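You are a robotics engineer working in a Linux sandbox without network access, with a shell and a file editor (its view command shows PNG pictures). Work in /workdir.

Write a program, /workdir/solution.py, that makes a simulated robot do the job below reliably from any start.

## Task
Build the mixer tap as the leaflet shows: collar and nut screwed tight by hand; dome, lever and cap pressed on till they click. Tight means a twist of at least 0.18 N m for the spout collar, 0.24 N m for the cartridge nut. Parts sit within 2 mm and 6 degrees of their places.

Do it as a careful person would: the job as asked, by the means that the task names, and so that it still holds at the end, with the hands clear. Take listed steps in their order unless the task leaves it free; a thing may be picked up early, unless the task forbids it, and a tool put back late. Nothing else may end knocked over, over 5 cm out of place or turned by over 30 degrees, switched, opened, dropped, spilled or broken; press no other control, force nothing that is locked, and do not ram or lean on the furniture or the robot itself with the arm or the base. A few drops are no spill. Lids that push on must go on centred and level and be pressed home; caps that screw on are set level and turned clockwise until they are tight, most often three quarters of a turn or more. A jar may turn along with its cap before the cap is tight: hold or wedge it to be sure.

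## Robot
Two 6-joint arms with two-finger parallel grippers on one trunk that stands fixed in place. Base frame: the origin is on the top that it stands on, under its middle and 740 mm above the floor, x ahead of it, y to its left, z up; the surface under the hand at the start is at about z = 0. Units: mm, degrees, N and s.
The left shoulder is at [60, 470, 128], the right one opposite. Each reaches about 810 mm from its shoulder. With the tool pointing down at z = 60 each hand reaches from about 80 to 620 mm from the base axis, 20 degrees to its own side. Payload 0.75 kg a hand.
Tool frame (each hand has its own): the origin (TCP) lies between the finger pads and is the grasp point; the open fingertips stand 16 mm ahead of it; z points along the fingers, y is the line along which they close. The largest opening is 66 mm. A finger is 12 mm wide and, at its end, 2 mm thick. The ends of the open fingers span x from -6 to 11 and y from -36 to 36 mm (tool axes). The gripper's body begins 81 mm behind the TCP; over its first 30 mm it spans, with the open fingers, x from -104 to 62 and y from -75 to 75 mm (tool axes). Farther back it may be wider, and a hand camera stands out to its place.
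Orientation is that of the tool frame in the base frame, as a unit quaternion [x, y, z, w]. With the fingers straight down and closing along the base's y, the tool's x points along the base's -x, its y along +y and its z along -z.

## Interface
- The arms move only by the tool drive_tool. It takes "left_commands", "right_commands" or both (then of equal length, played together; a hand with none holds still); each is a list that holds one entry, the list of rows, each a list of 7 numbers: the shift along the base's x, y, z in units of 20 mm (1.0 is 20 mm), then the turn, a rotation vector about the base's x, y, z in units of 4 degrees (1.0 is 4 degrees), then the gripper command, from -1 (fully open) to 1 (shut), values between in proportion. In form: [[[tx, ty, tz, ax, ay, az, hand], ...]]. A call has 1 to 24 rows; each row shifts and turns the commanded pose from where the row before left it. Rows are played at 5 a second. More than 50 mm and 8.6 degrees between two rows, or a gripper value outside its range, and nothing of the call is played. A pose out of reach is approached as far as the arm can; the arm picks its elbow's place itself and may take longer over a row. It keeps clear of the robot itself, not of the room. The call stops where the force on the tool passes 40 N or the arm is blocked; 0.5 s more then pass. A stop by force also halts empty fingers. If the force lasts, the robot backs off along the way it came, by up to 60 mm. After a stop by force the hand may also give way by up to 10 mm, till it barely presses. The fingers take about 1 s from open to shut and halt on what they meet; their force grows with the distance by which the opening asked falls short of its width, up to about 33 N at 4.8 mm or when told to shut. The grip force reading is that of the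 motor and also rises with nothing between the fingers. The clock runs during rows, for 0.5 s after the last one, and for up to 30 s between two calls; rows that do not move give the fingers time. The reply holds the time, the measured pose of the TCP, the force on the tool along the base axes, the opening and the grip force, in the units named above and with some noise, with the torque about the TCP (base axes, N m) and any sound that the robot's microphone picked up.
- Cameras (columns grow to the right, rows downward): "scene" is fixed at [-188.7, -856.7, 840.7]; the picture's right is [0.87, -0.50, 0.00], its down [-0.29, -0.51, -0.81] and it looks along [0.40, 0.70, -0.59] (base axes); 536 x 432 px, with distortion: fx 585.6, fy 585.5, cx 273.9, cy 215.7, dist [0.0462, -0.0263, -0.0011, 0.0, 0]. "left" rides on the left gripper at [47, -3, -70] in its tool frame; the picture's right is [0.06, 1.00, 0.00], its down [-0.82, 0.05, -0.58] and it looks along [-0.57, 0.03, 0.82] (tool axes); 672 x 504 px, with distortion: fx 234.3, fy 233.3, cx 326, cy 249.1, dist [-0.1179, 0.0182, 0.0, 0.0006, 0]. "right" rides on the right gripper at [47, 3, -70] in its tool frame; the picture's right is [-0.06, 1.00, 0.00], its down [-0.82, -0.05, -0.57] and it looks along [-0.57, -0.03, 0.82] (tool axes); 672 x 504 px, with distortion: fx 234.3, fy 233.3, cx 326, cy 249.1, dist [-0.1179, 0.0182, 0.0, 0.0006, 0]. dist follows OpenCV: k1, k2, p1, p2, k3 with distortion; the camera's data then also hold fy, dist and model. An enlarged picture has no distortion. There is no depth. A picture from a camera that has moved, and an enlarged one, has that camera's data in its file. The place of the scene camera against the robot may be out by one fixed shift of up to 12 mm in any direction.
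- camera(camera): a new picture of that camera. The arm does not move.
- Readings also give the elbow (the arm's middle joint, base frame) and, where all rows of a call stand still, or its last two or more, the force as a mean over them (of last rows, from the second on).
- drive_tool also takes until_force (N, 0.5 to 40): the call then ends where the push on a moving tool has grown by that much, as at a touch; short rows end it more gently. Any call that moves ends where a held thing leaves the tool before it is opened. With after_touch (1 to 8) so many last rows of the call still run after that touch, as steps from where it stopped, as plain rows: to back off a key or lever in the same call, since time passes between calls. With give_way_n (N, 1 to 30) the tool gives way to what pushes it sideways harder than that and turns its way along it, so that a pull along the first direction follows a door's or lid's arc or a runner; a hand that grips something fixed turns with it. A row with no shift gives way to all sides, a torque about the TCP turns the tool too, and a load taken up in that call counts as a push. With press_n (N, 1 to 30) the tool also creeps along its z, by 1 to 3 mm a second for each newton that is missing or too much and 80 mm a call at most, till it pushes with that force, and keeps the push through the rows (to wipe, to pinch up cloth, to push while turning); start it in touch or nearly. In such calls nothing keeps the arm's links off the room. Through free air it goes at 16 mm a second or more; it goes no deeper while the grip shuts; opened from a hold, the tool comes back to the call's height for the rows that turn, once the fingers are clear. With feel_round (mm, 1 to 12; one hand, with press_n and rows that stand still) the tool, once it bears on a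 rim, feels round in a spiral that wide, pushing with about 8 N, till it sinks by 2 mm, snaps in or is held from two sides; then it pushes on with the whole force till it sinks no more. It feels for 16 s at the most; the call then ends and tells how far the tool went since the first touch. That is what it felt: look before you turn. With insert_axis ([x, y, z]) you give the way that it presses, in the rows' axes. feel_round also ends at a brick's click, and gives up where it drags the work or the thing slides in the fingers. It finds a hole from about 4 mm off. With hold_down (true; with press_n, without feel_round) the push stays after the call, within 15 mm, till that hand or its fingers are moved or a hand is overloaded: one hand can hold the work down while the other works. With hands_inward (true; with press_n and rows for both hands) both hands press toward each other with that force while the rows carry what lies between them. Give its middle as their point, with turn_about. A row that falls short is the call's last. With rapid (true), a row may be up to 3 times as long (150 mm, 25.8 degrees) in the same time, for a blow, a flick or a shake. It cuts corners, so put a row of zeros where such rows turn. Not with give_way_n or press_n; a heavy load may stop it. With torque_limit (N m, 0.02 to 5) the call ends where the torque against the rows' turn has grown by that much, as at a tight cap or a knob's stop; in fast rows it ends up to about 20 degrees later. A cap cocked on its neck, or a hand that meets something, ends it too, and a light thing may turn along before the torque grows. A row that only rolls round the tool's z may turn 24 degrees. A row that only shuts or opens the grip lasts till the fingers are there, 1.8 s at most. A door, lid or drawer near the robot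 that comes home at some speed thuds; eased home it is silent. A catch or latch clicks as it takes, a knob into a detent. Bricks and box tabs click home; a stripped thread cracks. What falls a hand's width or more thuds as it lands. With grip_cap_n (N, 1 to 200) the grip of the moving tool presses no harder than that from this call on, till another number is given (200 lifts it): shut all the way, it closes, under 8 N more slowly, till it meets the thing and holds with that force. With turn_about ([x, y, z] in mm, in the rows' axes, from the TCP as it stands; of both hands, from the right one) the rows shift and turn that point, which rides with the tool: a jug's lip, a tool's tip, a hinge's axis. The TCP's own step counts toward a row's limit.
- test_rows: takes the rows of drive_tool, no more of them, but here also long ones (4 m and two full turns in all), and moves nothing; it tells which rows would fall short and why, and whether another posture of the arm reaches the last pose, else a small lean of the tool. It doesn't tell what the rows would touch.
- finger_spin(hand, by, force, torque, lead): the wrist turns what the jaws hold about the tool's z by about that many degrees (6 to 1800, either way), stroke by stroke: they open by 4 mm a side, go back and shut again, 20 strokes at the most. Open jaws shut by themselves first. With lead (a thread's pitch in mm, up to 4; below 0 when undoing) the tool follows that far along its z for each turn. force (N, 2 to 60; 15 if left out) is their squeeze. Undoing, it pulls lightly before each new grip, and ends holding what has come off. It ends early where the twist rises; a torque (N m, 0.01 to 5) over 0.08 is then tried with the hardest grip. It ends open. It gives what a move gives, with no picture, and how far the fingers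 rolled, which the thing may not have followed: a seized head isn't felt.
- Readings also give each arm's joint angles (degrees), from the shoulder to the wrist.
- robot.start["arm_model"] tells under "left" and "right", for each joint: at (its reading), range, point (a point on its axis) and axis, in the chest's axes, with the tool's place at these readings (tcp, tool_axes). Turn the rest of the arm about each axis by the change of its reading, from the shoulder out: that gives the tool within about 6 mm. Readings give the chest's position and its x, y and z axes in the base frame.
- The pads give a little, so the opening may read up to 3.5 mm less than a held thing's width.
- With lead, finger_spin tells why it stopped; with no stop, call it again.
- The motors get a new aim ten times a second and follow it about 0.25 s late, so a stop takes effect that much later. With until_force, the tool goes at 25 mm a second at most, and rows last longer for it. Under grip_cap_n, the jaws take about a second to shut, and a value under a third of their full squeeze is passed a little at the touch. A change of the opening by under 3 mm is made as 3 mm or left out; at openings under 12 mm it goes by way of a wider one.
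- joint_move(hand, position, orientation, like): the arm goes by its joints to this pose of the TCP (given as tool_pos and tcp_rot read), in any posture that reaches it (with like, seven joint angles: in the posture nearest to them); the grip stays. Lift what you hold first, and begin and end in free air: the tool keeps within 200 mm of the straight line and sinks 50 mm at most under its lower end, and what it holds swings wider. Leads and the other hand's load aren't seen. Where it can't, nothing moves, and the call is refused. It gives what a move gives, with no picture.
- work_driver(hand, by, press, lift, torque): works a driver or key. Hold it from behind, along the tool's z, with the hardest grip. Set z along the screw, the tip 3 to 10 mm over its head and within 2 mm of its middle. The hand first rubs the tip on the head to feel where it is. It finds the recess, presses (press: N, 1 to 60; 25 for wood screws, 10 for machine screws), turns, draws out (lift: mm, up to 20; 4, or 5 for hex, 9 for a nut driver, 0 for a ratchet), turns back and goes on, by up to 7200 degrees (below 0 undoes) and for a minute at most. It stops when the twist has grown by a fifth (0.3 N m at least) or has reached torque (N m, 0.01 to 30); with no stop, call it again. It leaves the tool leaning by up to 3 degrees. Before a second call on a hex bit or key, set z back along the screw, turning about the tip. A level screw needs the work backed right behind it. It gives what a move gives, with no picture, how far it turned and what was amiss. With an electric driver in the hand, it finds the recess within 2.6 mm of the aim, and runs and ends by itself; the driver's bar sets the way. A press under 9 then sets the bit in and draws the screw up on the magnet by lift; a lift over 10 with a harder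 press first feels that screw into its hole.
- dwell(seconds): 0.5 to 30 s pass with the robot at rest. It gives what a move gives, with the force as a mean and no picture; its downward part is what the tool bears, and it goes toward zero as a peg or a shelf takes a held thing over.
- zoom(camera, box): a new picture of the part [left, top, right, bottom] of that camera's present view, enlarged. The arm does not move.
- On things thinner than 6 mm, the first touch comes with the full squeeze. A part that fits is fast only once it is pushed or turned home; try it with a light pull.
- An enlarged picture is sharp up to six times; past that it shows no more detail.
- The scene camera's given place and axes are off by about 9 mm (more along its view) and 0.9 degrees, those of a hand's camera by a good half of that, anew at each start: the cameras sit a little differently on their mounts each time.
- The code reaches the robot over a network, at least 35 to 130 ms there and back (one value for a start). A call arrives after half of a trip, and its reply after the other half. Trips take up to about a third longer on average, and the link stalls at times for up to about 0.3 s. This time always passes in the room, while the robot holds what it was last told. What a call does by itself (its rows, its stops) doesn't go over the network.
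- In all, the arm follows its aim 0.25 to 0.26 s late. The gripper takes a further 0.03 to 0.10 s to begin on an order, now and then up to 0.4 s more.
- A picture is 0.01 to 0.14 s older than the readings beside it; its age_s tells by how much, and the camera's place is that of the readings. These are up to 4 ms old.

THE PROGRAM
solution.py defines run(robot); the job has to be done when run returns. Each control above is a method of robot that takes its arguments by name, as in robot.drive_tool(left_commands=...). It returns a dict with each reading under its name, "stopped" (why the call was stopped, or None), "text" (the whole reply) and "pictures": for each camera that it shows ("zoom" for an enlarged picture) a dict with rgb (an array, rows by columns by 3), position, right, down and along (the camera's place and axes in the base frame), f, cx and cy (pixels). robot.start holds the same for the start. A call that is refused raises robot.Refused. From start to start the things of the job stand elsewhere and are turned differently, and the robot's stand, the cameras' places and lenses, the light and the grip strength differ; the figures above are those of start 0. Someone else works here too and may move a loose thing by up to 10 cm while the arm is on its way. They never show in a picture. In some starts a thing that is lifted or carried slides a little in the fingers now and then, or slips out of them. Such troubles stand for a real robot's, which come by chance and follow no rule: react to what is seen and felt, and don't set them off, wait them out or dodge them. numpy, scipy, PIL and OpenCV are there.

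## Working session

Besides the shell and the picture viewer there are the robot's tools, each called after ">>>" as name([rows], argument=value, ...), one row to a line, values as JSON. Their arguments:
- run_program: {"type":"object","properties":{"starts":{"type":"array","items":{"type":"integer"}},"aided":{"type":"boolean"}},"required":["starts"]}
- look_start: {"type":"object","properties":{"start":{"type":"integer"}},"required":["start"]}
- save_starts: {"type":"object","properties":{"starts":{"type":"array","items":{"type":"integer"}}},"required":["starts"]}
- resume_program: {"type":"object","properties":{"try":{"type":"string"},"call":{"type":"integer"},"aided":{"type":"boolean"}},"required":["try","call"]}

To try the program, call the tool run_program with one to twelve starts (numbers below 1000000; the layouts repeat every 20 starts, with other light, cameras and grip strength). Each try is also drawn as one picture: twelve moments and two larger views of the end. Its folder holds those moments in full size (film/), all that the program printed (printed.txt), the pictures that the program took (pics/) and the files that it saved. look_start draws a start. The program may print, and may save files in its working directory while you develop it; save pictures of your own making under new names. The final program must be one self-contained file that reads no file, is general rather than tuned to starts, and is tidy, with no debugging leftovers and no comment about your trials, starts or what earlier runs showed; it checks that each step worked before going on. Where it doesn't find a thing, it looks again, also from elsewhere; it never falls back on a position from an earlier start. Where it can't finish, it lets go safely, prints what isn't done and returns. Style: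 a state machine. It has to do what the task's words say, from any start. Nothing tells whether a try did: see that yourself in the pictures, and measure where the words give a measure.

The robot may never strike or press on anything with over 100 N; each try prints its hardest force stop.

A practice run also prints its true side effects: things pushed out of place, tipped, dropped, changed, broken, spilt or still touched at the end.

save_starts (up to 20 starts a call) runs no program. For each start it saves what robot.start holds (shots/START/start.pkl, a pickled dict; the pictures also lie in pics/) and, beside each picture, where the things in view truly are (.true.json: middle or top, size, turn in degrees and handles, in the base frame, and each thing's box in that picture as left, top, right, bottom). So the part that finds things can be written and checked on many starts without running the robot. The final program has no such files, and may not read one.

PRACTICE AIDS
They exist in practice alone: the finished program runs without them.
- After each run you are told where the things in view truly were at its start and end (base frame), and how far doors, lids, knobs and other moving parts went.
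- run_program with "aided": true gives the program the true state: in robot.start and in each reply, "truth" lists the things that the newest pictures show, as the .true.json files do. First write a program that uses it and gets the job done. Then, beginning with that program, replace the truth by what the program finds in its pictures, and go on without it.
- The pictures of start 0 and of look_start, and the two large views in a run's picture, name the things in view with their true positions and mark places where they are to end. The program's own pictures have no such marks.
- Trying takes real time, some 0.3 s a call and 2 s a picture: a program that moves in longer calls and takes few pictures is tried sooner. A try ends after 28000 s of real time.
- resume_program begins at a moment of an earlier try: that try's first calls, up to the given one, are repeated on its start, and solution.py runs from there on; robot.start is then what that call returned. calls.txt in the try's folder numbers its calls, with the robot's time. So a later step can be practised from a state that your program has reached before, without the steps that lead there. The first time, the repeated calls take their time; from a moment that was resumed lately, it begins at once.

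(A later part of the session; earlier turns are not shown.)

```bash
cd /workdir && ls && ls src exp && wc -l src/*.py exp/common.py && cat build.sh
```

```text
__pycache__
build.sh
cal.py
cal2.py
cal3.py
cal4.py
cal_005_start1.pkl
cal_006_start0.pkl
cal_006_start3.pkl
cal_008_start1.pkl
cal_008_start5.pkl
data.py
dry.py
dv.py
dyn.py
dyn2.py
dyn3.py
dyn4.py
dyn5.py
dyn6.py
exp
geo.py
kin.py
lagdump.py
lagsets.pkl
lib0.py
lib1.py
map0.pkl
meas.py
mont.py
mounts.pkl
off.py
pics
runs
shots
slab1.pkl
solution.py
src
src_old1
start0
t1.py
t10.py
t11.py
t12.py
t13.py
t14.py
t15.py
t16.py
t17.py
t18.py
t19.py
t2.py
t20.py
t21.py
t22.py
t23.py
t24.py
t25.py
t3.py
t4.py
t5.py
t6.py
t7.py
t8.py
t9.py
v
exp:
common.py
e1.py
e10.py
e11.py
e12.py
e2.py
e3.py
e4.py
e5.py
e6.py
e7.py
e8.py
e9.py

src:
a_base.py
b_slab.py
c_chain.py
d_room.py
e_arm.py
f_survey.py
g_shape.py
h_parts.py
i_search.py
j_handle.py
l_screw.py
z_dev.py
  205 src/a_base.py
  174 src/b_slab.py
   63 src/c_chain.py
  104 src/d_room.py
  316 src/e_arm.py
   90 src/f_survey.py
  180 src/g_shape.py
   56 src/h_parts.py
  159 src/i_search.py
   71 src/j_handle.py
   90 src/l_screw.py
   73 src/z_dev.py
   95 exp/common.py
 1676 total
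#!/bin/sh
# build.sh [experiment.py]: with an argument builds a development version
cd /workdir
if [ -n "$1" ]; then cat src/[a-y]_*.py src/z_dev.py "$@" > solution.py; else cat src/[a-y]_*.py > solution.py; fi
python -m py_compile solution.py
```

```bash
cd /workdir && cat src/a_base.py src/c_chain.py src/d_room.py
```

```text
"""Builds the mixer tap with two soft arms, by sight.

All places are in the tap's frame: the origin is on the table under the column's axis, z is up,
the red and blue dots lie toward -x and the red one toward +y. Units are mm and degrees.
"""
import cv2
import numpy as np
from numpy.lib.stride_tricks import sliding_window_view
from scipy.ndimage import gaussian_filter1d, maximum_filter1d
from scipy.stats import theilslopes

X, Y, Z = np.eye(3)


class Setback(Exception):
    """A step did not work out; the state machine decides how to go on."""


class Stopped(Setback):
    """A move was cut short by a force or a torque."""


# ---------------------------------------------------------------- poses

def unit(v):
    v = np.asarray(v, float)
    return v / (np.linalg.norm(v, axis=-1, keepdims=True) + 1e-12)


def size(v):
    return float(np.linalg.norm(v))


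def wrap(angle):
    return (angle + 180.0) % 360.0 - 180.0


def heading(v):
    return float(np.degrees(np.arctan2(v[1], v[0])))


def along(angle):
    return np.array([np.cos(np.radians(angle)), np.sin(np.radians(angle)), 0.0])


def between(a, b):
    return float(np.degrees(np.arccos(np.clip(unit(a) @ unit(b), -1, 1))))


def rot(vector):
    return cv2.Rodrigues(np.radians(np.asarray(vector, float)))[0]


def rotvec(R):
    skew = np.array([R[2, 1] - R[1, 2], R[0, 2] - R[2, 0], R[1, 0] - R[0, 1]]) / 2
    if np.trace(R) < -0.99:
        return np.degrees(cv2.Rodrigues(np.ascontiguousarray(R))[0].ravel())
    return unit(skew) * np.degrees(np.arctan2(size(skew), (np.trace(R) - 1) / 2))


def squared_up(M):
    u, _, vt = np.linalg.svd(M)
    return u @ vt


def quaternion_matrix(quaternion):
    v, w = np.array(quaternion[:3], float), quaternion[3]
    return rot(unit(v) * 2 * np.degrees(np.arctan2(size(v), w)))


def pose(place=(0, 0, 0), R=np.eye(3)):
    T = np.eye(4)
    T[:3, :3], T[:3, 3] = R, place
    return T


def inverse(T):
    return pose(-T[:3, :3].T @ T[:3, 3], T[:3, :3].T)


def carry(T, points):
    return np.asarray(points, float) @ T[:3, :3].T + T[:3, 3]


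def gap(goal, now):
    """The shift and the turn that take one pose to another."""
    return np.r_[goal[:3, 3] - now[:3, 3], rotvec(goal[:3, :3] @ now[:3, :3].T)]


def moved(T, step):
    return pose(T[:3, 3] + step[:3], rot(step[3:]) @ T[:3, :3])


def shifted(T, shift):
    return pose(T[:3, 3] + shift, T[:3, :3])


def raised(T, height):
    return shifted(T, height * Z)


def turned(T, vector, about):
    R = rot(vector)
    return pose(about + R @ (T[:3, 3] - about), R @ T[:3, :3])


def hand_axes(yaw, lean):
    """Tool axes with level jaws, the fingers leaning from straight down toward the heading yaw."""
    return rot(yaw * Z) @ rot(-lean * Y) @ np.diag([-1.0, 1.0, -1.0])


def solve(A, b, prior):
    """Least squares, with each unknown drawn toward zero by its prior weight."""
    return np.linalg.solve(A.T @ A + np.diag(np.square(prior) * np.ones(A.shape[1])), A.T @ b)


def linearised(function, x):
    """A function's values at x, and their slopes."""
    now = function(x)
    return now, np.stack([(function(x + 1e-3 * e) - now) * 1e3 for e in np.eye(len(x))], 1)


def descend(misses, prior, softness):
    """Finds the unknowns that make the misses small; misses beyond the softness count for less."""
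    x = np.zeros(len(prior))
    for soft in softness:
        now, slopes = linearised(misses, x)
        weight = 1 / np.sqrt(1 + (now / soft) ** 2)
        x = solve(slopes * weight[:, None], (slopes @ x - now) * weight, prior)
    return x


# ---------------------------------------------------------------- pictures

class View:
    """One picture, with its camera's lens and best known pose."""

    def __init__(self, picture, T):
        self.rgb = np.ascontiguousarray(picture["rgb"])
        self.grey = cv2.cvtColor(self.rgb, cv2.COLOR_RGB2GRAY).astype(np.float32)
        self.tones = np.log(self.rgb.astype(np.float32) + 30)
        self.f = np.array([picture["f"], picture.get("fy", picture["f"])])
        self.c = np.array([picture["cx"], picture["cy"]]) - 0.5
        self.dist = np.array(picture.get("dist", np.zeros(5)), float)
        self.T = T
        self.free = np.ones(self.grey.shape, np.uint8)
        self.arm, self.q, self.screens = None, None, []

    @property
    def eye(self):
        return self.T[:3, 3]

    def _bend(self, x, y):
        k1, k2, p1, p2, k3 = self.dist
        r2 = x * x + y * y
        return (1 + r2 * (k1 + r2 * (k2 + r2 * k3)),
                2 * p1 * x * y + p2 * (r2 + 2 * x * x), p1 * (r2 + 2 * y * y) + 2 * p2 * x * y)

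    def pixels(self, points, T=None):
        T = self.T if T is None else T
        P = (np.asarray(points, float) - T[:3, 3]) @ T[:3, :3]
        depth = np.maximum(P[..., 2], 0.2 * np.hypot(P[..., 0], P[..., 1]) + 1e-6)
        x, y = P[..., 0] / depth, P[..., 1] / depth
        gain, dx, dy = self._bend(x, y)
        return np.stack([x * gain + dx, y * gain + dy], -1) * self.f + self.c

    def rays(self, pixels):
        seen = (np.asarray(pixels, float) - self.c) / self.f
        x, y = seen[..., 0], seen[..., 1]
        for _ in range(25):
            gain, dx, dy = self._bend(x, y)
            x, y = (seen[..., 0] - dx) / gain, (seen[..., 1] - dy) / gain
        return unit(np.stack([x, y, np.ones_like(x)], -1) @ self.T[:3, :3].T)

    def on_level(self, pixels, height):
        rays = self.rays(pixels)
        return self.eye + rays * ((height - self.eye[2]) / rays[..., 2])[..., None]

    def read(self, image, pixels, how=cv2.INTER_LINEAR):
        uv = np.asarray(pixels, np.float32)
        grid = uv if uv.ndim == 3 else uv.reshape(1, -1, 2)
        out = cv2.remap(image, np.ascontiguousarray(grid), None, how)
        return out.reshape(uv.shape[:-1] + image.shape[2:])

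    def shows(self, pixels):
        """Whether these pixels lie in the picture and clear of the fingers."""
        return self.read(self.free, pixels, cv2.INTER_NEAREST) > 0


def level_grid(x0, x1, y0, y1, height, step):
    x, y = np.meshgrid(np.arange(x0, x1 + 1e-6, step), np.arange(y0, y1 + 1e-6, step), indexing="ij")
    return np.stack([x, y, np.full_like(x, height)], -1)


def blur(image, sigma):
    return cv2.GaussianBlur(np.asarray(image, np.float32), (0, 0), sigma)


def summit(score):
    """Where a score map peaks, to a fraction of a cell; None if that is on its border."""
    i, j = np.unravel_index(score.argmax(), score.shape)
    if not (0 < i < score.shape[0] - 1 and 0 < j < score.shape[1] - 1):
        return None
    row, column = score[i - 1:i + 2, j], score[i, j - 1:j + 2]
    return np.array([i, j]) + [(s[0] - s[2]) / (2 * (s[0] - 2 * s[1] + s[2]) - 1e-9) for s in (row, column)]


# ---------------------------------------------------------------- kinematics

JOINTS = [0, 1, 3, 4, 5, 6]
REACH = 586.0


def camera_pose(picture):
    return pose(picture["position"], squared_up(np.c_[picture["right"], picture["down"], picture["along"]]))


class Chain:
    """An arm's kinematics, as its motors read them."""

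    def __init__(self, start, hand):
        model, chest = start["arm_model"][hand], np.array(start["chest position"])
        self.zero = np.array(model["at"])[JOINTS]
        self.limits = np.array(model["range"])[JOINTS]
        self.points = np.array(model["point"])[JOINTS] + chest
        self.axes = unit(np.array(model["axis"])[JOINTS])
        self.home = pose(model["tcp"] + chest, squared_up(np.transpose(model["tool_axes"])))

    def frames(self, q):
        """The tool's pose, and a point on each joint's axis with that axis."""
        R, t = np.eye(3), np.zeros(3)
        points, axes = np.empty((6, 3)), np.empty((6, 3))
        for k, vector in enumerate(self.axes * (q - self.zero)[:, None]):
            points[k], axes[k] = R @ self.points[k] + t, R @ self.axes[k]
            R = R @ rot(vector)
            t = points[k] - R @ self.points[k]
        return pose(t, R) @ self.home, points, axes

    def tool(self, q):
        return self.frames(q)[0]

    def slopes(self, q, point=np.zeros(3)):
        """The tool's pose, and how a degree of each joint shifts a point of the tool and turns it."""
        T, points, axes = self.frames(q)
        return T, np.vstack([np.radians(np.cross(axes, carry(T, point) - points)).T, axes.T])

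    def joints(self, goal, near):
        """The joint angles for a pose, found from nearby ones; None if there are none."""
        q = np.array(near, float)
        for _ in range(30):
            T, slopes = self.slopes(q)
            miss = gap(goal, T)
            if size(miss) < 1e-3:
                return q
            step = solve(slopes, miss, 0.01)
            q += step * min(1.0, 25 / np.abs(step).max())
        return None

    def stretch(self, T):
        """How far the wrist is from the shoulder."""
        return size(T[:3, 3] - size(self.home[:3, 3] - self.points[4]) * T[:3, 2] - self.points[1])

    def weight(self, q):
        """The torque that the arm's own weight puts on each joint."""
        T, points, axes = self.frames(q)
        middles = (points[1] + points[2]) / 2, (points[2] + points[4]) / 2, T[:3, 3] - 120 * T[:3, 2]
        return sum((np.cross(middle - points, -newtons * Z) * axes).sum(1) * (np.arange(6) < carried) / 1000
                   for middle, newtons, carried in zip(middles, (5.0, 5.0, 5.0), (2, 3, 6)))


# ---------------------------------------------------------------- keeping clear of things

OPEN = 66.0
BOARD_TOP = 12.0
BOARD_HALF = np.array([160.0, 400.0])
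COLUMN_TOP = 163.0


class Solid:
    """A box or a cylinder along its own z."""

    def __init__(self, T, half, is_round):
        self.T, self.half, self.is_round = T, np.array(half, float), is_round

    def placed(self, T):
        return Solid(T @ self.T, self.half, self.is_round)

    def distance(self, points):
        p = np.abs((points - self.T[:3, 3]) @ self.T[:3, :3])
        if self.is_round:
            p = np.stack([np.hypot(p[..., 0], p[..., 1]), p[..., 2]], -1)
        p = p - self.half
        return np.linalg.norm(np.maximum(p, 0), axis=-1) + np.minimum(p.max(-1), 0)

    def lines(self, eye):
        """The ends of the straight edges: a box's twelve, or a cylinder's outline from an eye."""
        if self.is_round:
            seen = carry(inverse(self.T), eye)
            angle = np.degrees(np.arccos(min(1.0, self.half[0] / size(seen[:2]))))
            ends = [[self.half[0] * along(heading(seen) + side * angle) + end * self.half[1] * Z for end in (-1, 1)]
                    for side in (-1, 1)]
        else:
            ends = [[np.roll([end, a, b], k) * self.half for end in (-1, 1)]
                    for k in range(3) for a in (-1, 1) for b in (-1, 1)]
        return carry(self.T, ends)

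    def skin(self, step=12.0):
        """Points spread over the surface."""
        spans = [np.linspace(-h, h, int(2 * h / step) + 2) for h in self.half]
        if self.is_round:
            angles = np.linspace(0, 360, int(6.3 * self.half[0] / step) + 6, endpoint=False)
            points = [self.half[0] * along(a) + z * Z for a in angles for z in spans[1]]
        else:
            points = np.stack(np.meshgrid(*spans), -1).reshape(-1, 3)
            points = points[(np.abs(points) == self.half).any(1)]
        return carry(self.T, points)


def box(low, high):
    return Solid(pose(np.add(low, high) / 2), np.subtract(high, low) / 2, False)


def drum(radius, bottom, top):
    return Solid(pose((bottom + top) / 2 * Z), [radius, (top - bottom) / 2], True)


def upright_to(axis):
    """The least turn that takes z to this axis."""
    return rot(unit(np.cross(Z, axis) + 1e-9 * X) * between(Z, axis))


def rod(radius, a, b):
    run = np.subtract(b, a)
    return Solid(pose(np.add(a, b) / 2, upright_to(run)), [radius, size(run) / 2], True)


def clearance(points, solids):
    return min((solid.distance(points).min() for solid in solids), default=np.inf)


def finger_section(z, opening):
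    """A finger's span in x and y of the tool, at a depth z."""
    back = np.minimum(17.0 - z, 62.0)
    return (-1.5 - 0.39 * back, 8.5 + 0.35 * back,
            opening / 2 + 0.08 * back, opening / 2 + 3.0 + 0.40 * back)


HAND_BODY = [box([-30, -75, -125], [30, 75, -81]), box([35, -12, -95], [62, 12, -62]),
             box([-104, -28, -150], [-30, 28, -90]), box([-30, -35, -230], [30, 35, -125])]
BODY_POINTS = np.concatenate([solid.skin(22.0) for solid in HAND_BODY])


def hand_points(opening):
    points = []
    for z in (17, 9, 0, -10, -20, -32, -45, -62):
        x0, x1, y0, y1 = finger_section(z, opening)
        points += [[x, side * y, z] for x in (x0, (x0 + x1) / 2, x1) for y in (y0, y1) for side in (-1, 1)]
    return np.vstack([points, BODY_POINTS])


def clear_of_fingers(view, tool, opening, margin):
    """The mask of the pixels that the camera's own hand does not cover."""
    height, width = view.grey.shape
    pixels = np.stack(np.meshgrid(np.arange(1.5, width, 4), np.arange(1.5, height, 4)), -1)
    rays, eye = view.rays(pixels) @ tool[:3, :3], carry(inverse(tool), view.eye)
    covered = rays[..., 2] < 0.16
    for z in np.arange(17.0 + margin, eye[2] + 4, -1.5):
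        x, y = np.moveaxis(eye[:2] + rays[..., :2] * (z - eye[2]) / np.maximum(rays[..., 2:], 0.16), -1, 0)
        x0, x1, y0, y1 = finger_section(min(z, 17.0), opening)
        covered |= (x > x0 - margin) & (x < x1 + margin) & (np.abs(y) > y0 - margin) & (np.abs(y) < y1 + margin)
    free = cv2.resize((~covered).astype(np.uint8), (width, height), interpolation=cv2.INTER_NEAREST)
    return cv2.erode(free, np.ones((5, 5)), borderValue=0)
```

```bash
cd /workdir && cat src/e_arm.py src/f_survey.py
```

```text
# ---------------------------------------------------------------- one arm

ROW_UNITS = np.array([20.0, 20.0, 20.0, 4.0, 4.0, 4.0])
STIFFNESS = np.array([1.07, 4.5, 5.4, 1.0, 1.8, 0.2])       # N m a degree
DROOP = np.array([0.0, 0.217, 0.25, 1.0, 1.54, 0.0])        # degrees for each N m of the arm's own weight
FRICTION = np.array([0.18, 0.62, 0.30, 0.08, 0.20, 0.17])   # degrees that a moving joint trails by
SAG = np.array([0.0, -0.1, 0.17, 0.0, 0.0, 0.0])            # degrees beyond what the arm's weight explains
PAD = np.array([3.3, 0.0, 12.0])                            # the middle of the grip, in the tool's frame
WORK_PLACE = np.array([370.0, -30.0, 0.0])                  # in the base frame: where to look first


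class Rig:
    """The robot with its newest readings, and the things round it."""

    def __init__(self, robot):
        self.robot, self.start, self.reading = robot, robot.start, robot.start
        self.parts = leaflet_parts()
        self.slab = Slab()
        self.solids = {"table": [box([-900, -900, -100], [900, 900, 0])]}
        self.arms = [Arm(self, "left"), Arm(self, "right")]

    def call(self, name, **arguments):
        try:
            reply = getattr(self.robot, name)(**arguments)
        except self.robot.Refused as refusal:
            raise Setback(f"{name} was refused: {refusal}")
        if "left_tool_pos" in reply:
            self.reading = reply
        return reply

    def tap_moved(self, change):
        """Keeps the frame on the tap: change takes the old coordinates to the new ones."""
        fixed = {"slab", "column"} | {part.name for part in self.parts if part.mounted}
        for arm in self.arms:
            arm.base = change @ arm.base
        for name in set(self.solids) - fixed:
            self.solids[name] = [solid.placed(change) for solid in self.solids[name]]
        for part in self.parts:
            if part.T is not None and not part.mounted:
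                part.T = change @ part.T

    def obstacles(self, skip=()):
        return [solid for name, solids in self.solids.items() if name not in skip for solid in solids]


def eased(count):
    """Shares of a way, one a row, that start and end gently."""
    return (1 - np.cos(np.linspace(0, np.pi, max(2, int(np.ceil(1.4 * count)) + 1) + 1)[1:])) / 2


class Arm:
    """Moves a hand to true poses: it knows the errors of its readings, and how its joints give."""

    def __init__(self, rig, hand):
        self.rig, self.hand, self.chain = rig, hand, Chain(rig.start, hand)
        self.given_mount = inverse(self.chain.tool(self.q)) @ camera_pose(rig.start["pictures"][hand])
        self.mount, self.offsets, self.base = self.given_mount, np.zeros(6), pose(-WORK_PLACE)
        self.sightings = []
        self.aim = None
        self.trim = np.zeros(6)
        self.way = np.zeros(6)
        self.jaws = OPEN
        self.cargo = np.zeros((0, 3))
        self.held = None

    # what the arm knows of itself

    def reads(self, name):
        return np.array(self.rig.reading[f"{self.hand}_{name}"], float)

    @property
    def other(self):
        return next(arm for arm in self.rig.arms if arm is not self)

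    @property
    def q(self):
        q = self.reads("joint angles")[JOINTS]
        T, slopes = self.chain.slopes(q)
        return q + solve(slopes[:3], self.reads("tool_pos") - T[:3, 3], 3.0)

    @property
    def tool(self):
        return self.tool_at(self.q)

    @property
    def shoulder(self):
        return carry(self.base, self.chain.points[1])

    def tool_at(self, q):
        return self.base @ self.chain.tool(q + self.offsets)

    def slopes(self, q, point=np.zeros(3)):
        slopes = self.chain.slopes(q + self.offsets, point)[1]
        return np.vstack([self.base[:3, :3] @ slopes[:3], self.base[:3, :3] @ slopes[3:]])

    def posture(self, T, near=None):
        """The joint angles for a true pose; None unless the arm reaches it with ease."""
        T = inverse(self.base) @ T
        if not 220 < self.chain.stretch(T) < REACH - 2:
            return None
        if near is None:
            near = np.array([-heading(T[:3, 3] - 200 * T[:3, 2] - self.chain.points[1]), 15, 80, 0, 60, 0])
        q = self.chain.joints(T, near + self.offsets)
        if q is None:
            return None
        q = wrap(q + [0, 0, 0, 180, -2 * q[4], 180] if q[4] < 0 else q) - self.offsets
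        inside = (q > self.chain.limits[:, 0] + 6).all() and (q < self.chain.limits[:, 1] - 6).all()
        at_ease = q[4] > 18 and abs(q[3]) < 115 and self.chain.stretch(self.chain.tool(q)) < REACH + 5
        return q if inside and at_ease else None

    def calibrate(self):
        """Fits the joints' offsets, the arm's stand and the camera's mount to the slab's sightings."""
        def parts(x):
            return x[:6], moved(pose(-WORK_PLACE), x[6:12]), moved(self.given_mount, x[12:])

        def misses(x):
            offsets, base, mount = parts(x)
            errors = [base @ self.chain.tool(q + offsets) @ mount @ inverse(seen) for q, seen in self.sightings]
            return np.ravel([np.r_[carry(E, SLAB_TOP * Z) - SLAB_TOP * Z, 4 * rotvec(E[:3, :3])] for E in errors]) / 0.2

        spread = np.array([2, 2, 2, 3, 3, 3, 200, 200, 5, 0.5, 0.5, 30, 8, 8, 8, 0.5, 0.5, 0.5])
        x = descend(misses, 1 / spread, (np.inf, np.inf, 10, 4, 4))
        self.offsets, self.base, self.mount = parts(x)
        return np.median(np.abs(misses(x))) * 0.2

    def solids(self):
        """The room that this arm takes up."""
        T, points, _ = self.chain.frames(self.q + self.offsets)
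        points = carry(self.base, points)
        hand = HAND_BODY + [box([-28, -60, -81], [32, 60, -30]), box([-15, -48, -30], [22, 48, 18])]
        return ([solid.placed(self.base @ T) for solid in hand]
                + [rod(45, points[a], points[b]) for a, b in ((0, 1), (1, 2), (2, 4))])

    def outline(self, q, opening=None):
        """Points on the hand, on what it carries and on the forearm."""
        T, points, _ = self.chain.frames(q + self.offsets)
        forearm = points[2] + np.outer(np.linspace(0, 1, 6), points[4] - points[2])
        hand = np.vstack([hand_points(self.jaws if opening is None else opening), self.cargo])
        return carry(self.base, np.vstack([carry(T, hand)] + [forearm + 30 * d for d in (X, -X, Y, -Y, -Z)]))

    # moving

    def take_command(self):
        """Sets the commanded pose to a known one, in free air."""
        place, turn = self.reads("tool_pos") + 12 * Z, self.reads("tcp_rot")
        self.rig.call("joint_move", hand=self.hand, position=place.tolist(), orientation=turn.tolist(),
                      like=self.reads("joint angles").tolist())
        self.aim = pose(place, quaternion_matrix(turn))

    def give(self, q, point, force):
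        """How far each joint yields when a point of the tool exerts a force."""
        return np.degrees(self.slopes(q, point)[:3]).T @ force / 1000 / STIFFNESS

    def command(self, q):
        """The joint angles to ask for, so that the joints come to rest at q."""
        return q - self.chain.weight(q) * DROOP + SAG + self.trim + FRICTION * self.way

    def play(self, steps, **options):
        """Plays changes of the commanded pose, one a row; gives the sounds that were heard."""
        grip, sounds = 1 - 2 * self.jaws / OPEN, ""
        rows = [[*(step / ROW_UNITS).tolist(), grip] for step in steps]
        for step in steps:
            self.aim = moved(self.aim, step)
        for first in range(0, len(rows), 24):
            reply = self.rig.call("drive_tool", **{self.hand + "_commands": [rows[first:first + 24]]}, **options)
            sounds += reply["text"]
            if reply["stopped"]:
                self.aim = pose(self.reads("tool_pos"), quaternion_matrix(self.reads("tcp_rot")))
                raise Stopped(f"the {self.hand} arm stopped: {reply['stopped']}")
        return sounds

    def send(self, commands, rest=0, wait=0, **options):
        """Plays commanded joint angles, one a row, with still rows before and after."""
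        steps, aim = [np.zeros(6)] * wait, self.aim
        for command in commands:
            step = gap(self.chain.tool(command), aim)
            pieces = int(max(size(step[:3]) / 48, size(step[3:]) / 8.4)) + 1
            steps, aim = steps + [step / pieces] * pieces, moved(aim, step)
        return self.play(steps + [np.zeros(6)] * rest, **options)

    def nudge(self, shift, rows=2, rest=1, **options):
        """Shifts the commanded pose without turning it, which the arm follows most closely."""
        step = np.r_[self.base[:3, :3].T @ shift, 0, 0, 0] / rows
        return self.play([step] * rows + [np.zeros(6)] * rest, **options)

    def follow(self, postures, rest=2, pushes=None, point=PAD, **options):
        """Goes through these joint angles, one a row, making up for sag and friction.

        pushes holds, for each row, the force with which a point of the tool is to press down.
        """
        before, commands = self.q, []
        for k, q in enumerate(postures):
            self.way, before = np.where(np.abs(q - before) > 0.004, np.sign(q - before), self.way), q
            commands.append(self.command(q) + (0 if pushes is None else self.give(q, point, -pushes[k] * Z)))
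        return self.send(commands, rest, **options)

    def postures(self, poses):
        """The joint angles for each of a run of poses that begins where the tool is."""
        found = [self.q]
        for T in poses:
            found.append(self.posture(T, found[-1]))
            if found[-1] is None:
                raise Setback(f"the {self.hand} arm can't reach along its way")
        return found[1:]

    def glide(self, goal, step=8.0, **how):
        """Goes straight to a pose, by about step mm a row."""
        start = self.tool
        way = gap(goal, start)
        shares = eased(max(size(way[:3]), 4 * size(way[3:])) / step)
        return self.follow(self.postures(moved(start, share * way) for share in shares), **how)

    def _lifted(self, q, height):
        """A posture this much higher, drawn in toward the shoulder as far as needed."""
        T = raised(self.tool_at(q), height)
        inward = unit((self.shoulder - T[:3, 3]) * [1, 1, 0])
        postures = (self.posture(shifted(T, back * inward), q) for back in range(0, int(height) + 1, 15))
        return next((found for found in postures if found is not None), None)

    def _leg(self, a, b, step):
        """The joint angles between two postures: along a straight way if the arm can keep to one."""
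        way = gap(self.tool_at(b), self.tool_at(a))
        shares = eased(max(size(way[:3]), 5 * size(way[3:]), 4 * np.abs(b - a).max()) / step)
        plain = [a + share * (b - a) for share in shares]
        straight = [self.posture(moved(self.tool_at(a), share * way), q) for share, q in zip(shares, plain)]
        return straight if all(p is not None and np.abs(p - q).max() < 25 for p, q in zip(straight, plain)) else plain

    def route(self, goal, skip=(), margin=14.0):
        """The legs of a way to a posture that keeps clear of everything; None if there is none."""
        solids, ends = self.rig.obstacles(skip) + self.other.solids(), (self.q, goal)
        tight = np.array([[solid.distance(points).min() - 2.5 for solid in solids] for points in map(self.outline, ends)])
        places = np.array([self.tool_at(q)[:3, 3] for q in ends])

        def is_clear(a, b):
            for q in self._leg(a, b, 16):
                away = np.linalg.norm((self.tool_at(q)[:3, 3] - places)[:, :2], axis=1, keepdims=True)
                points, needs = self.outline(q), np.minimum((tight + away / 6).min(0), margin)
                if any(solid.distance(points).min() < need for solid, need in zip(solids, needs)):
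                    return False
            return True

        for level in (-np.inf, places[:, 2].max(), 130, 180, 230, 280, 330):
            corners = [self._lifted(q, level - z) if level > z + 5 else q for q, z in zip(ends, places[:, 2])]
            if all(corner is not None for corner in corners):
                corners = [ends[0], *corners, goal]
                legs = [(a, b) for a, b in zip(corners, corners[1:]) if a is not b]
                if all(is_clear(a, b) for a, b in legs):
                    return legs
        return None

    def travel(self, goal, skip=(), step=34.0, rest=2):
        legs = None if goal is None else self.route(goal, skip)
        if legs is None:
            raise Setback(f"the {self.hand} arm finds no free way")
        self.trim = np.zeros(6)
        self.follow([q for a, b in legs for q in self._leg(a, b, step)], rest)

    def come_down(self, goal, point, within, drop=12.0, tries=4):
        """Brings a point of the tool down onto its place in shrinking steps, so that no joint turns back."""
        place = carry(goal, point)
        q = self.posture(goal, self.q)
        if q is None:
            raise Setback(f"the {self.hand} arm can't reach its place")
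        slopes = self.slopes(q, point)
        side = unit(slopes[:3, 0])
        side *= np.sign(np.linalg.solve(slopes, np.r_[-Z, 0, 0, 0])[0] + 1e-9)
        self.glide(shifted(goal, (drop + 5) * Z - 4 * side), 6, rest=0)
        self.glide(shifted(goal, (drop - 2) * Z - 2.5 * side), 6, rest=1)
        for _ in range(tries):
            miss = place - carry(self.tool, point)
            for _ in range(7):
                if miss[2] > -within[1]:
                    break
                share = 0.6 if miss[2] < -4 else 0.9
                self.nudge(miss - (1 - share) * (miss[2] * Z + max(0, miss @ side) * side))
                miss = place - carry(self.tool, point)
                say('        miss', miss, 'side', round(miss @ side, 2))
            if size(miss[:2]) < within[0] and abs(miss[2]) < 2 * within[1]:
                self.way = np.sign(np.linalg.solve(slopes, np.r_[0.3 * side - Z, 0, 0, 0]))
                self.trim += self.chain.joints(self.aim, q) - self.command(self.q)
                return True
            self.nudge(miss + (drop + 12) * Z - 8 * side, rest=0)
            self.nudge(-14 * Z + 5.5 * side, rows=3)
        return False

    def set_jaws(self, opening, rest=7, **options):
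        self.jaws = opening
        return self.send([], rest, **options)

    # seeing

    def _view(self, picture):
        q = self.chain.joints(camera_pose(picture) @ inverse(self.given_mount), self.q)
        view = View(picture, self.tool_at(q) @ self.mount)
        view.q, view.arm = q, self
        view.free = clear_of_fingers(view, self.tool_at(q), float(self.reads("opening")), 1.0)
        return view

    def picture(self):
        return self._view(self.rig.call("camera", camera=self.hand)["pictures"][self.hand])

    def close_up(self, points):
        """An enlarged picture of these points."""
        lens = View(self.rig.start["pictures"][self.hand], self.tool @ self.mount)
        pixels, full = lens.pixels(points), np.array(lens.grey.shape[::-1])
        extent = full * np.clip(((pixels.max(0) - pixels.min(0)) / full).max(), 1 / 6, 1)
        corner = np.clip((pixels.max(0) + pixels.min(0) - extent) / 2, 0, full - extent)
        frame = np.r_[corner, corner + extent].astype(int).tolist()
        return self._view(self.rig.call("zoom", camera=self.hand, box=frame)["pictures"]["zoom"])

    def facing(self, target, distance, yaw, lean, roll=0.0, aside=12.0):
        """The tool's pose that has a target in clear view, just past the fingertips."""
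        R = hand_axes(yaw, lean) @ rot(roll * Z)
        return pose(target - R @ (self.mount[:3, 3] + distance * rot(-aside * Y) @ Z), R)


# ---------------------------------------------------------------- finding the tap and calibrating on it

SURVEY = [(0, 30, 0, 330), (45, 40, 25, 300), (-35, 45, -20, 290),
          (-45, 10, 30, 260), (10, 5, -35, 290), (55, 12, -10, 250)]    # yaw, lean, roll, distance


def bearing(arm, place):
    return heading(place - arm.shoulder)


def rest_posture(arm):
    """Up near the shoulder, out of the other arm's way."""
    yaw = 0.55 * bearing(arm, np.zeros(3))
    return arm.posture(pose(arm.shoulder * [1, 1, 0] + 270 * along(yaw) + 250 * Z, hand_axes(yaw, 10)))


def park(arm):
    goal = rest_posture(arm)
    if np.abs(goal - arm.q).max() > 8:
        arm.travel(goal, rest=0)


def survey_views(arm, target):
    """Pictures of a place from well above it, with the wrist turned this way and that."""
    views, inward = [], -np.sign(bearing(arm, target))
    for yaw, lean, roll, distance in SURVEY:
        for ease in range(0, 30, 5):
            T = arm.facing(target, distance, bearing(arm, target) + inward * yaw * (1 - ease / 60), lean + ease, roll)
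            q = arm.posture(raised(T, max(0, 215 - T[2, 3])))
            if q is not None and arm.route(q) is not None:
                arm.travel(q, rest=5)
                views.append(arm.picture())
                break
    return views


def survey(rig):
    """Finds the tap, and learns where each hand and its camera truly are."""
    rig.solids["unseen"] = [box([-200, -450, 0], [200, 450, 110]), box([-120, -150, 0], [120, 150, 175]),
                            box([210, -450, 0], [600, 450, 290])]
    views = []
    for arm in rig.arms:
        arm.take_command()
    for target in ([0, 0, SLAB_TOP], [-60, 110, SLAB_TOP], [-60, -110, SLAB_TOP]):
        for arm in rig.arms:
            park(arm.other)
            views += survey_views(arm, np.array(target))
        if calibrate_on_slab(rig, views):
            del rig.solids["unseen"]
            rig.solids["board"] = [box([*-BOARD_HALF, 0], [*BOARD_HALF, BOARD_TOP])]
            rig.solids["slab"] = [box([*-SLAB_HALF, 0], [*SLAB_HALF, SLAB_TOP])]
            rig.solids["column"] = [drum(26, SLAB_TOP, 90), drum(22.5, 90, COLUMN_TOP)]
            return views
    raise Setback("the tap body was not found")


def calibrate_on_slab(rig, views):
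    for arm in rig.arms:
        own = [view for view in views if view.arm is arm]
        lit = blur(np.sort([view.grey for view in own], 0)[-2], 1) > 75 if len(own) > 1 else False
        for view in own:
            view.T = arm.tool_at(view.q) @ arm.mount
            view.free = cv2.erode(np.uint8(lit), np.ones((7, 7)), borderValue=0)
    if not rig.slab.learn(views):
        return False
    for arm in rig.arms:
        for _ in range(2):
            own = [view for view in views if view.arm is arm]
            arm.sightings = [(view.q, view.T) for view in own if rig.slab.locate(view, 24) is not None]
            if len(arm.sightings) < 2 or arm.calibrate() > 0.5:
                return False
            for view in own:
                view.T = arm.tool_at(view.q) @ arm.mount
                view.free = clear_of_fingers(view, arm.tool_at(view.q), OPEN, 1.0)
    return all(len(arm.sightings) >= 5 for arm in rig.arms)


def follow_tap(rig, view):
    """Moves the frame along with the tap, if this picture shows enough of the slab."""
    believed, top = view.T, COLUMN_TOP * Z
    if rig.slab.locate(view, 24) is None:
        return False
    error = view.T @ inverse(believed)
    change = pose((carry(error, top) - top) * [1, 1, 0], rot(heading(error[:3, 0]) * Z))
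    say('   tap moved', change[:2, 3], round(heading(error[:3, 0]), 2), 'tilt', rotvec(error[:3, :3])[:2], 'dz', round((carry(error, top) - top)[2], 2))
    rig.tap_moved(change)
    view.T = change @ believed
    return True
```

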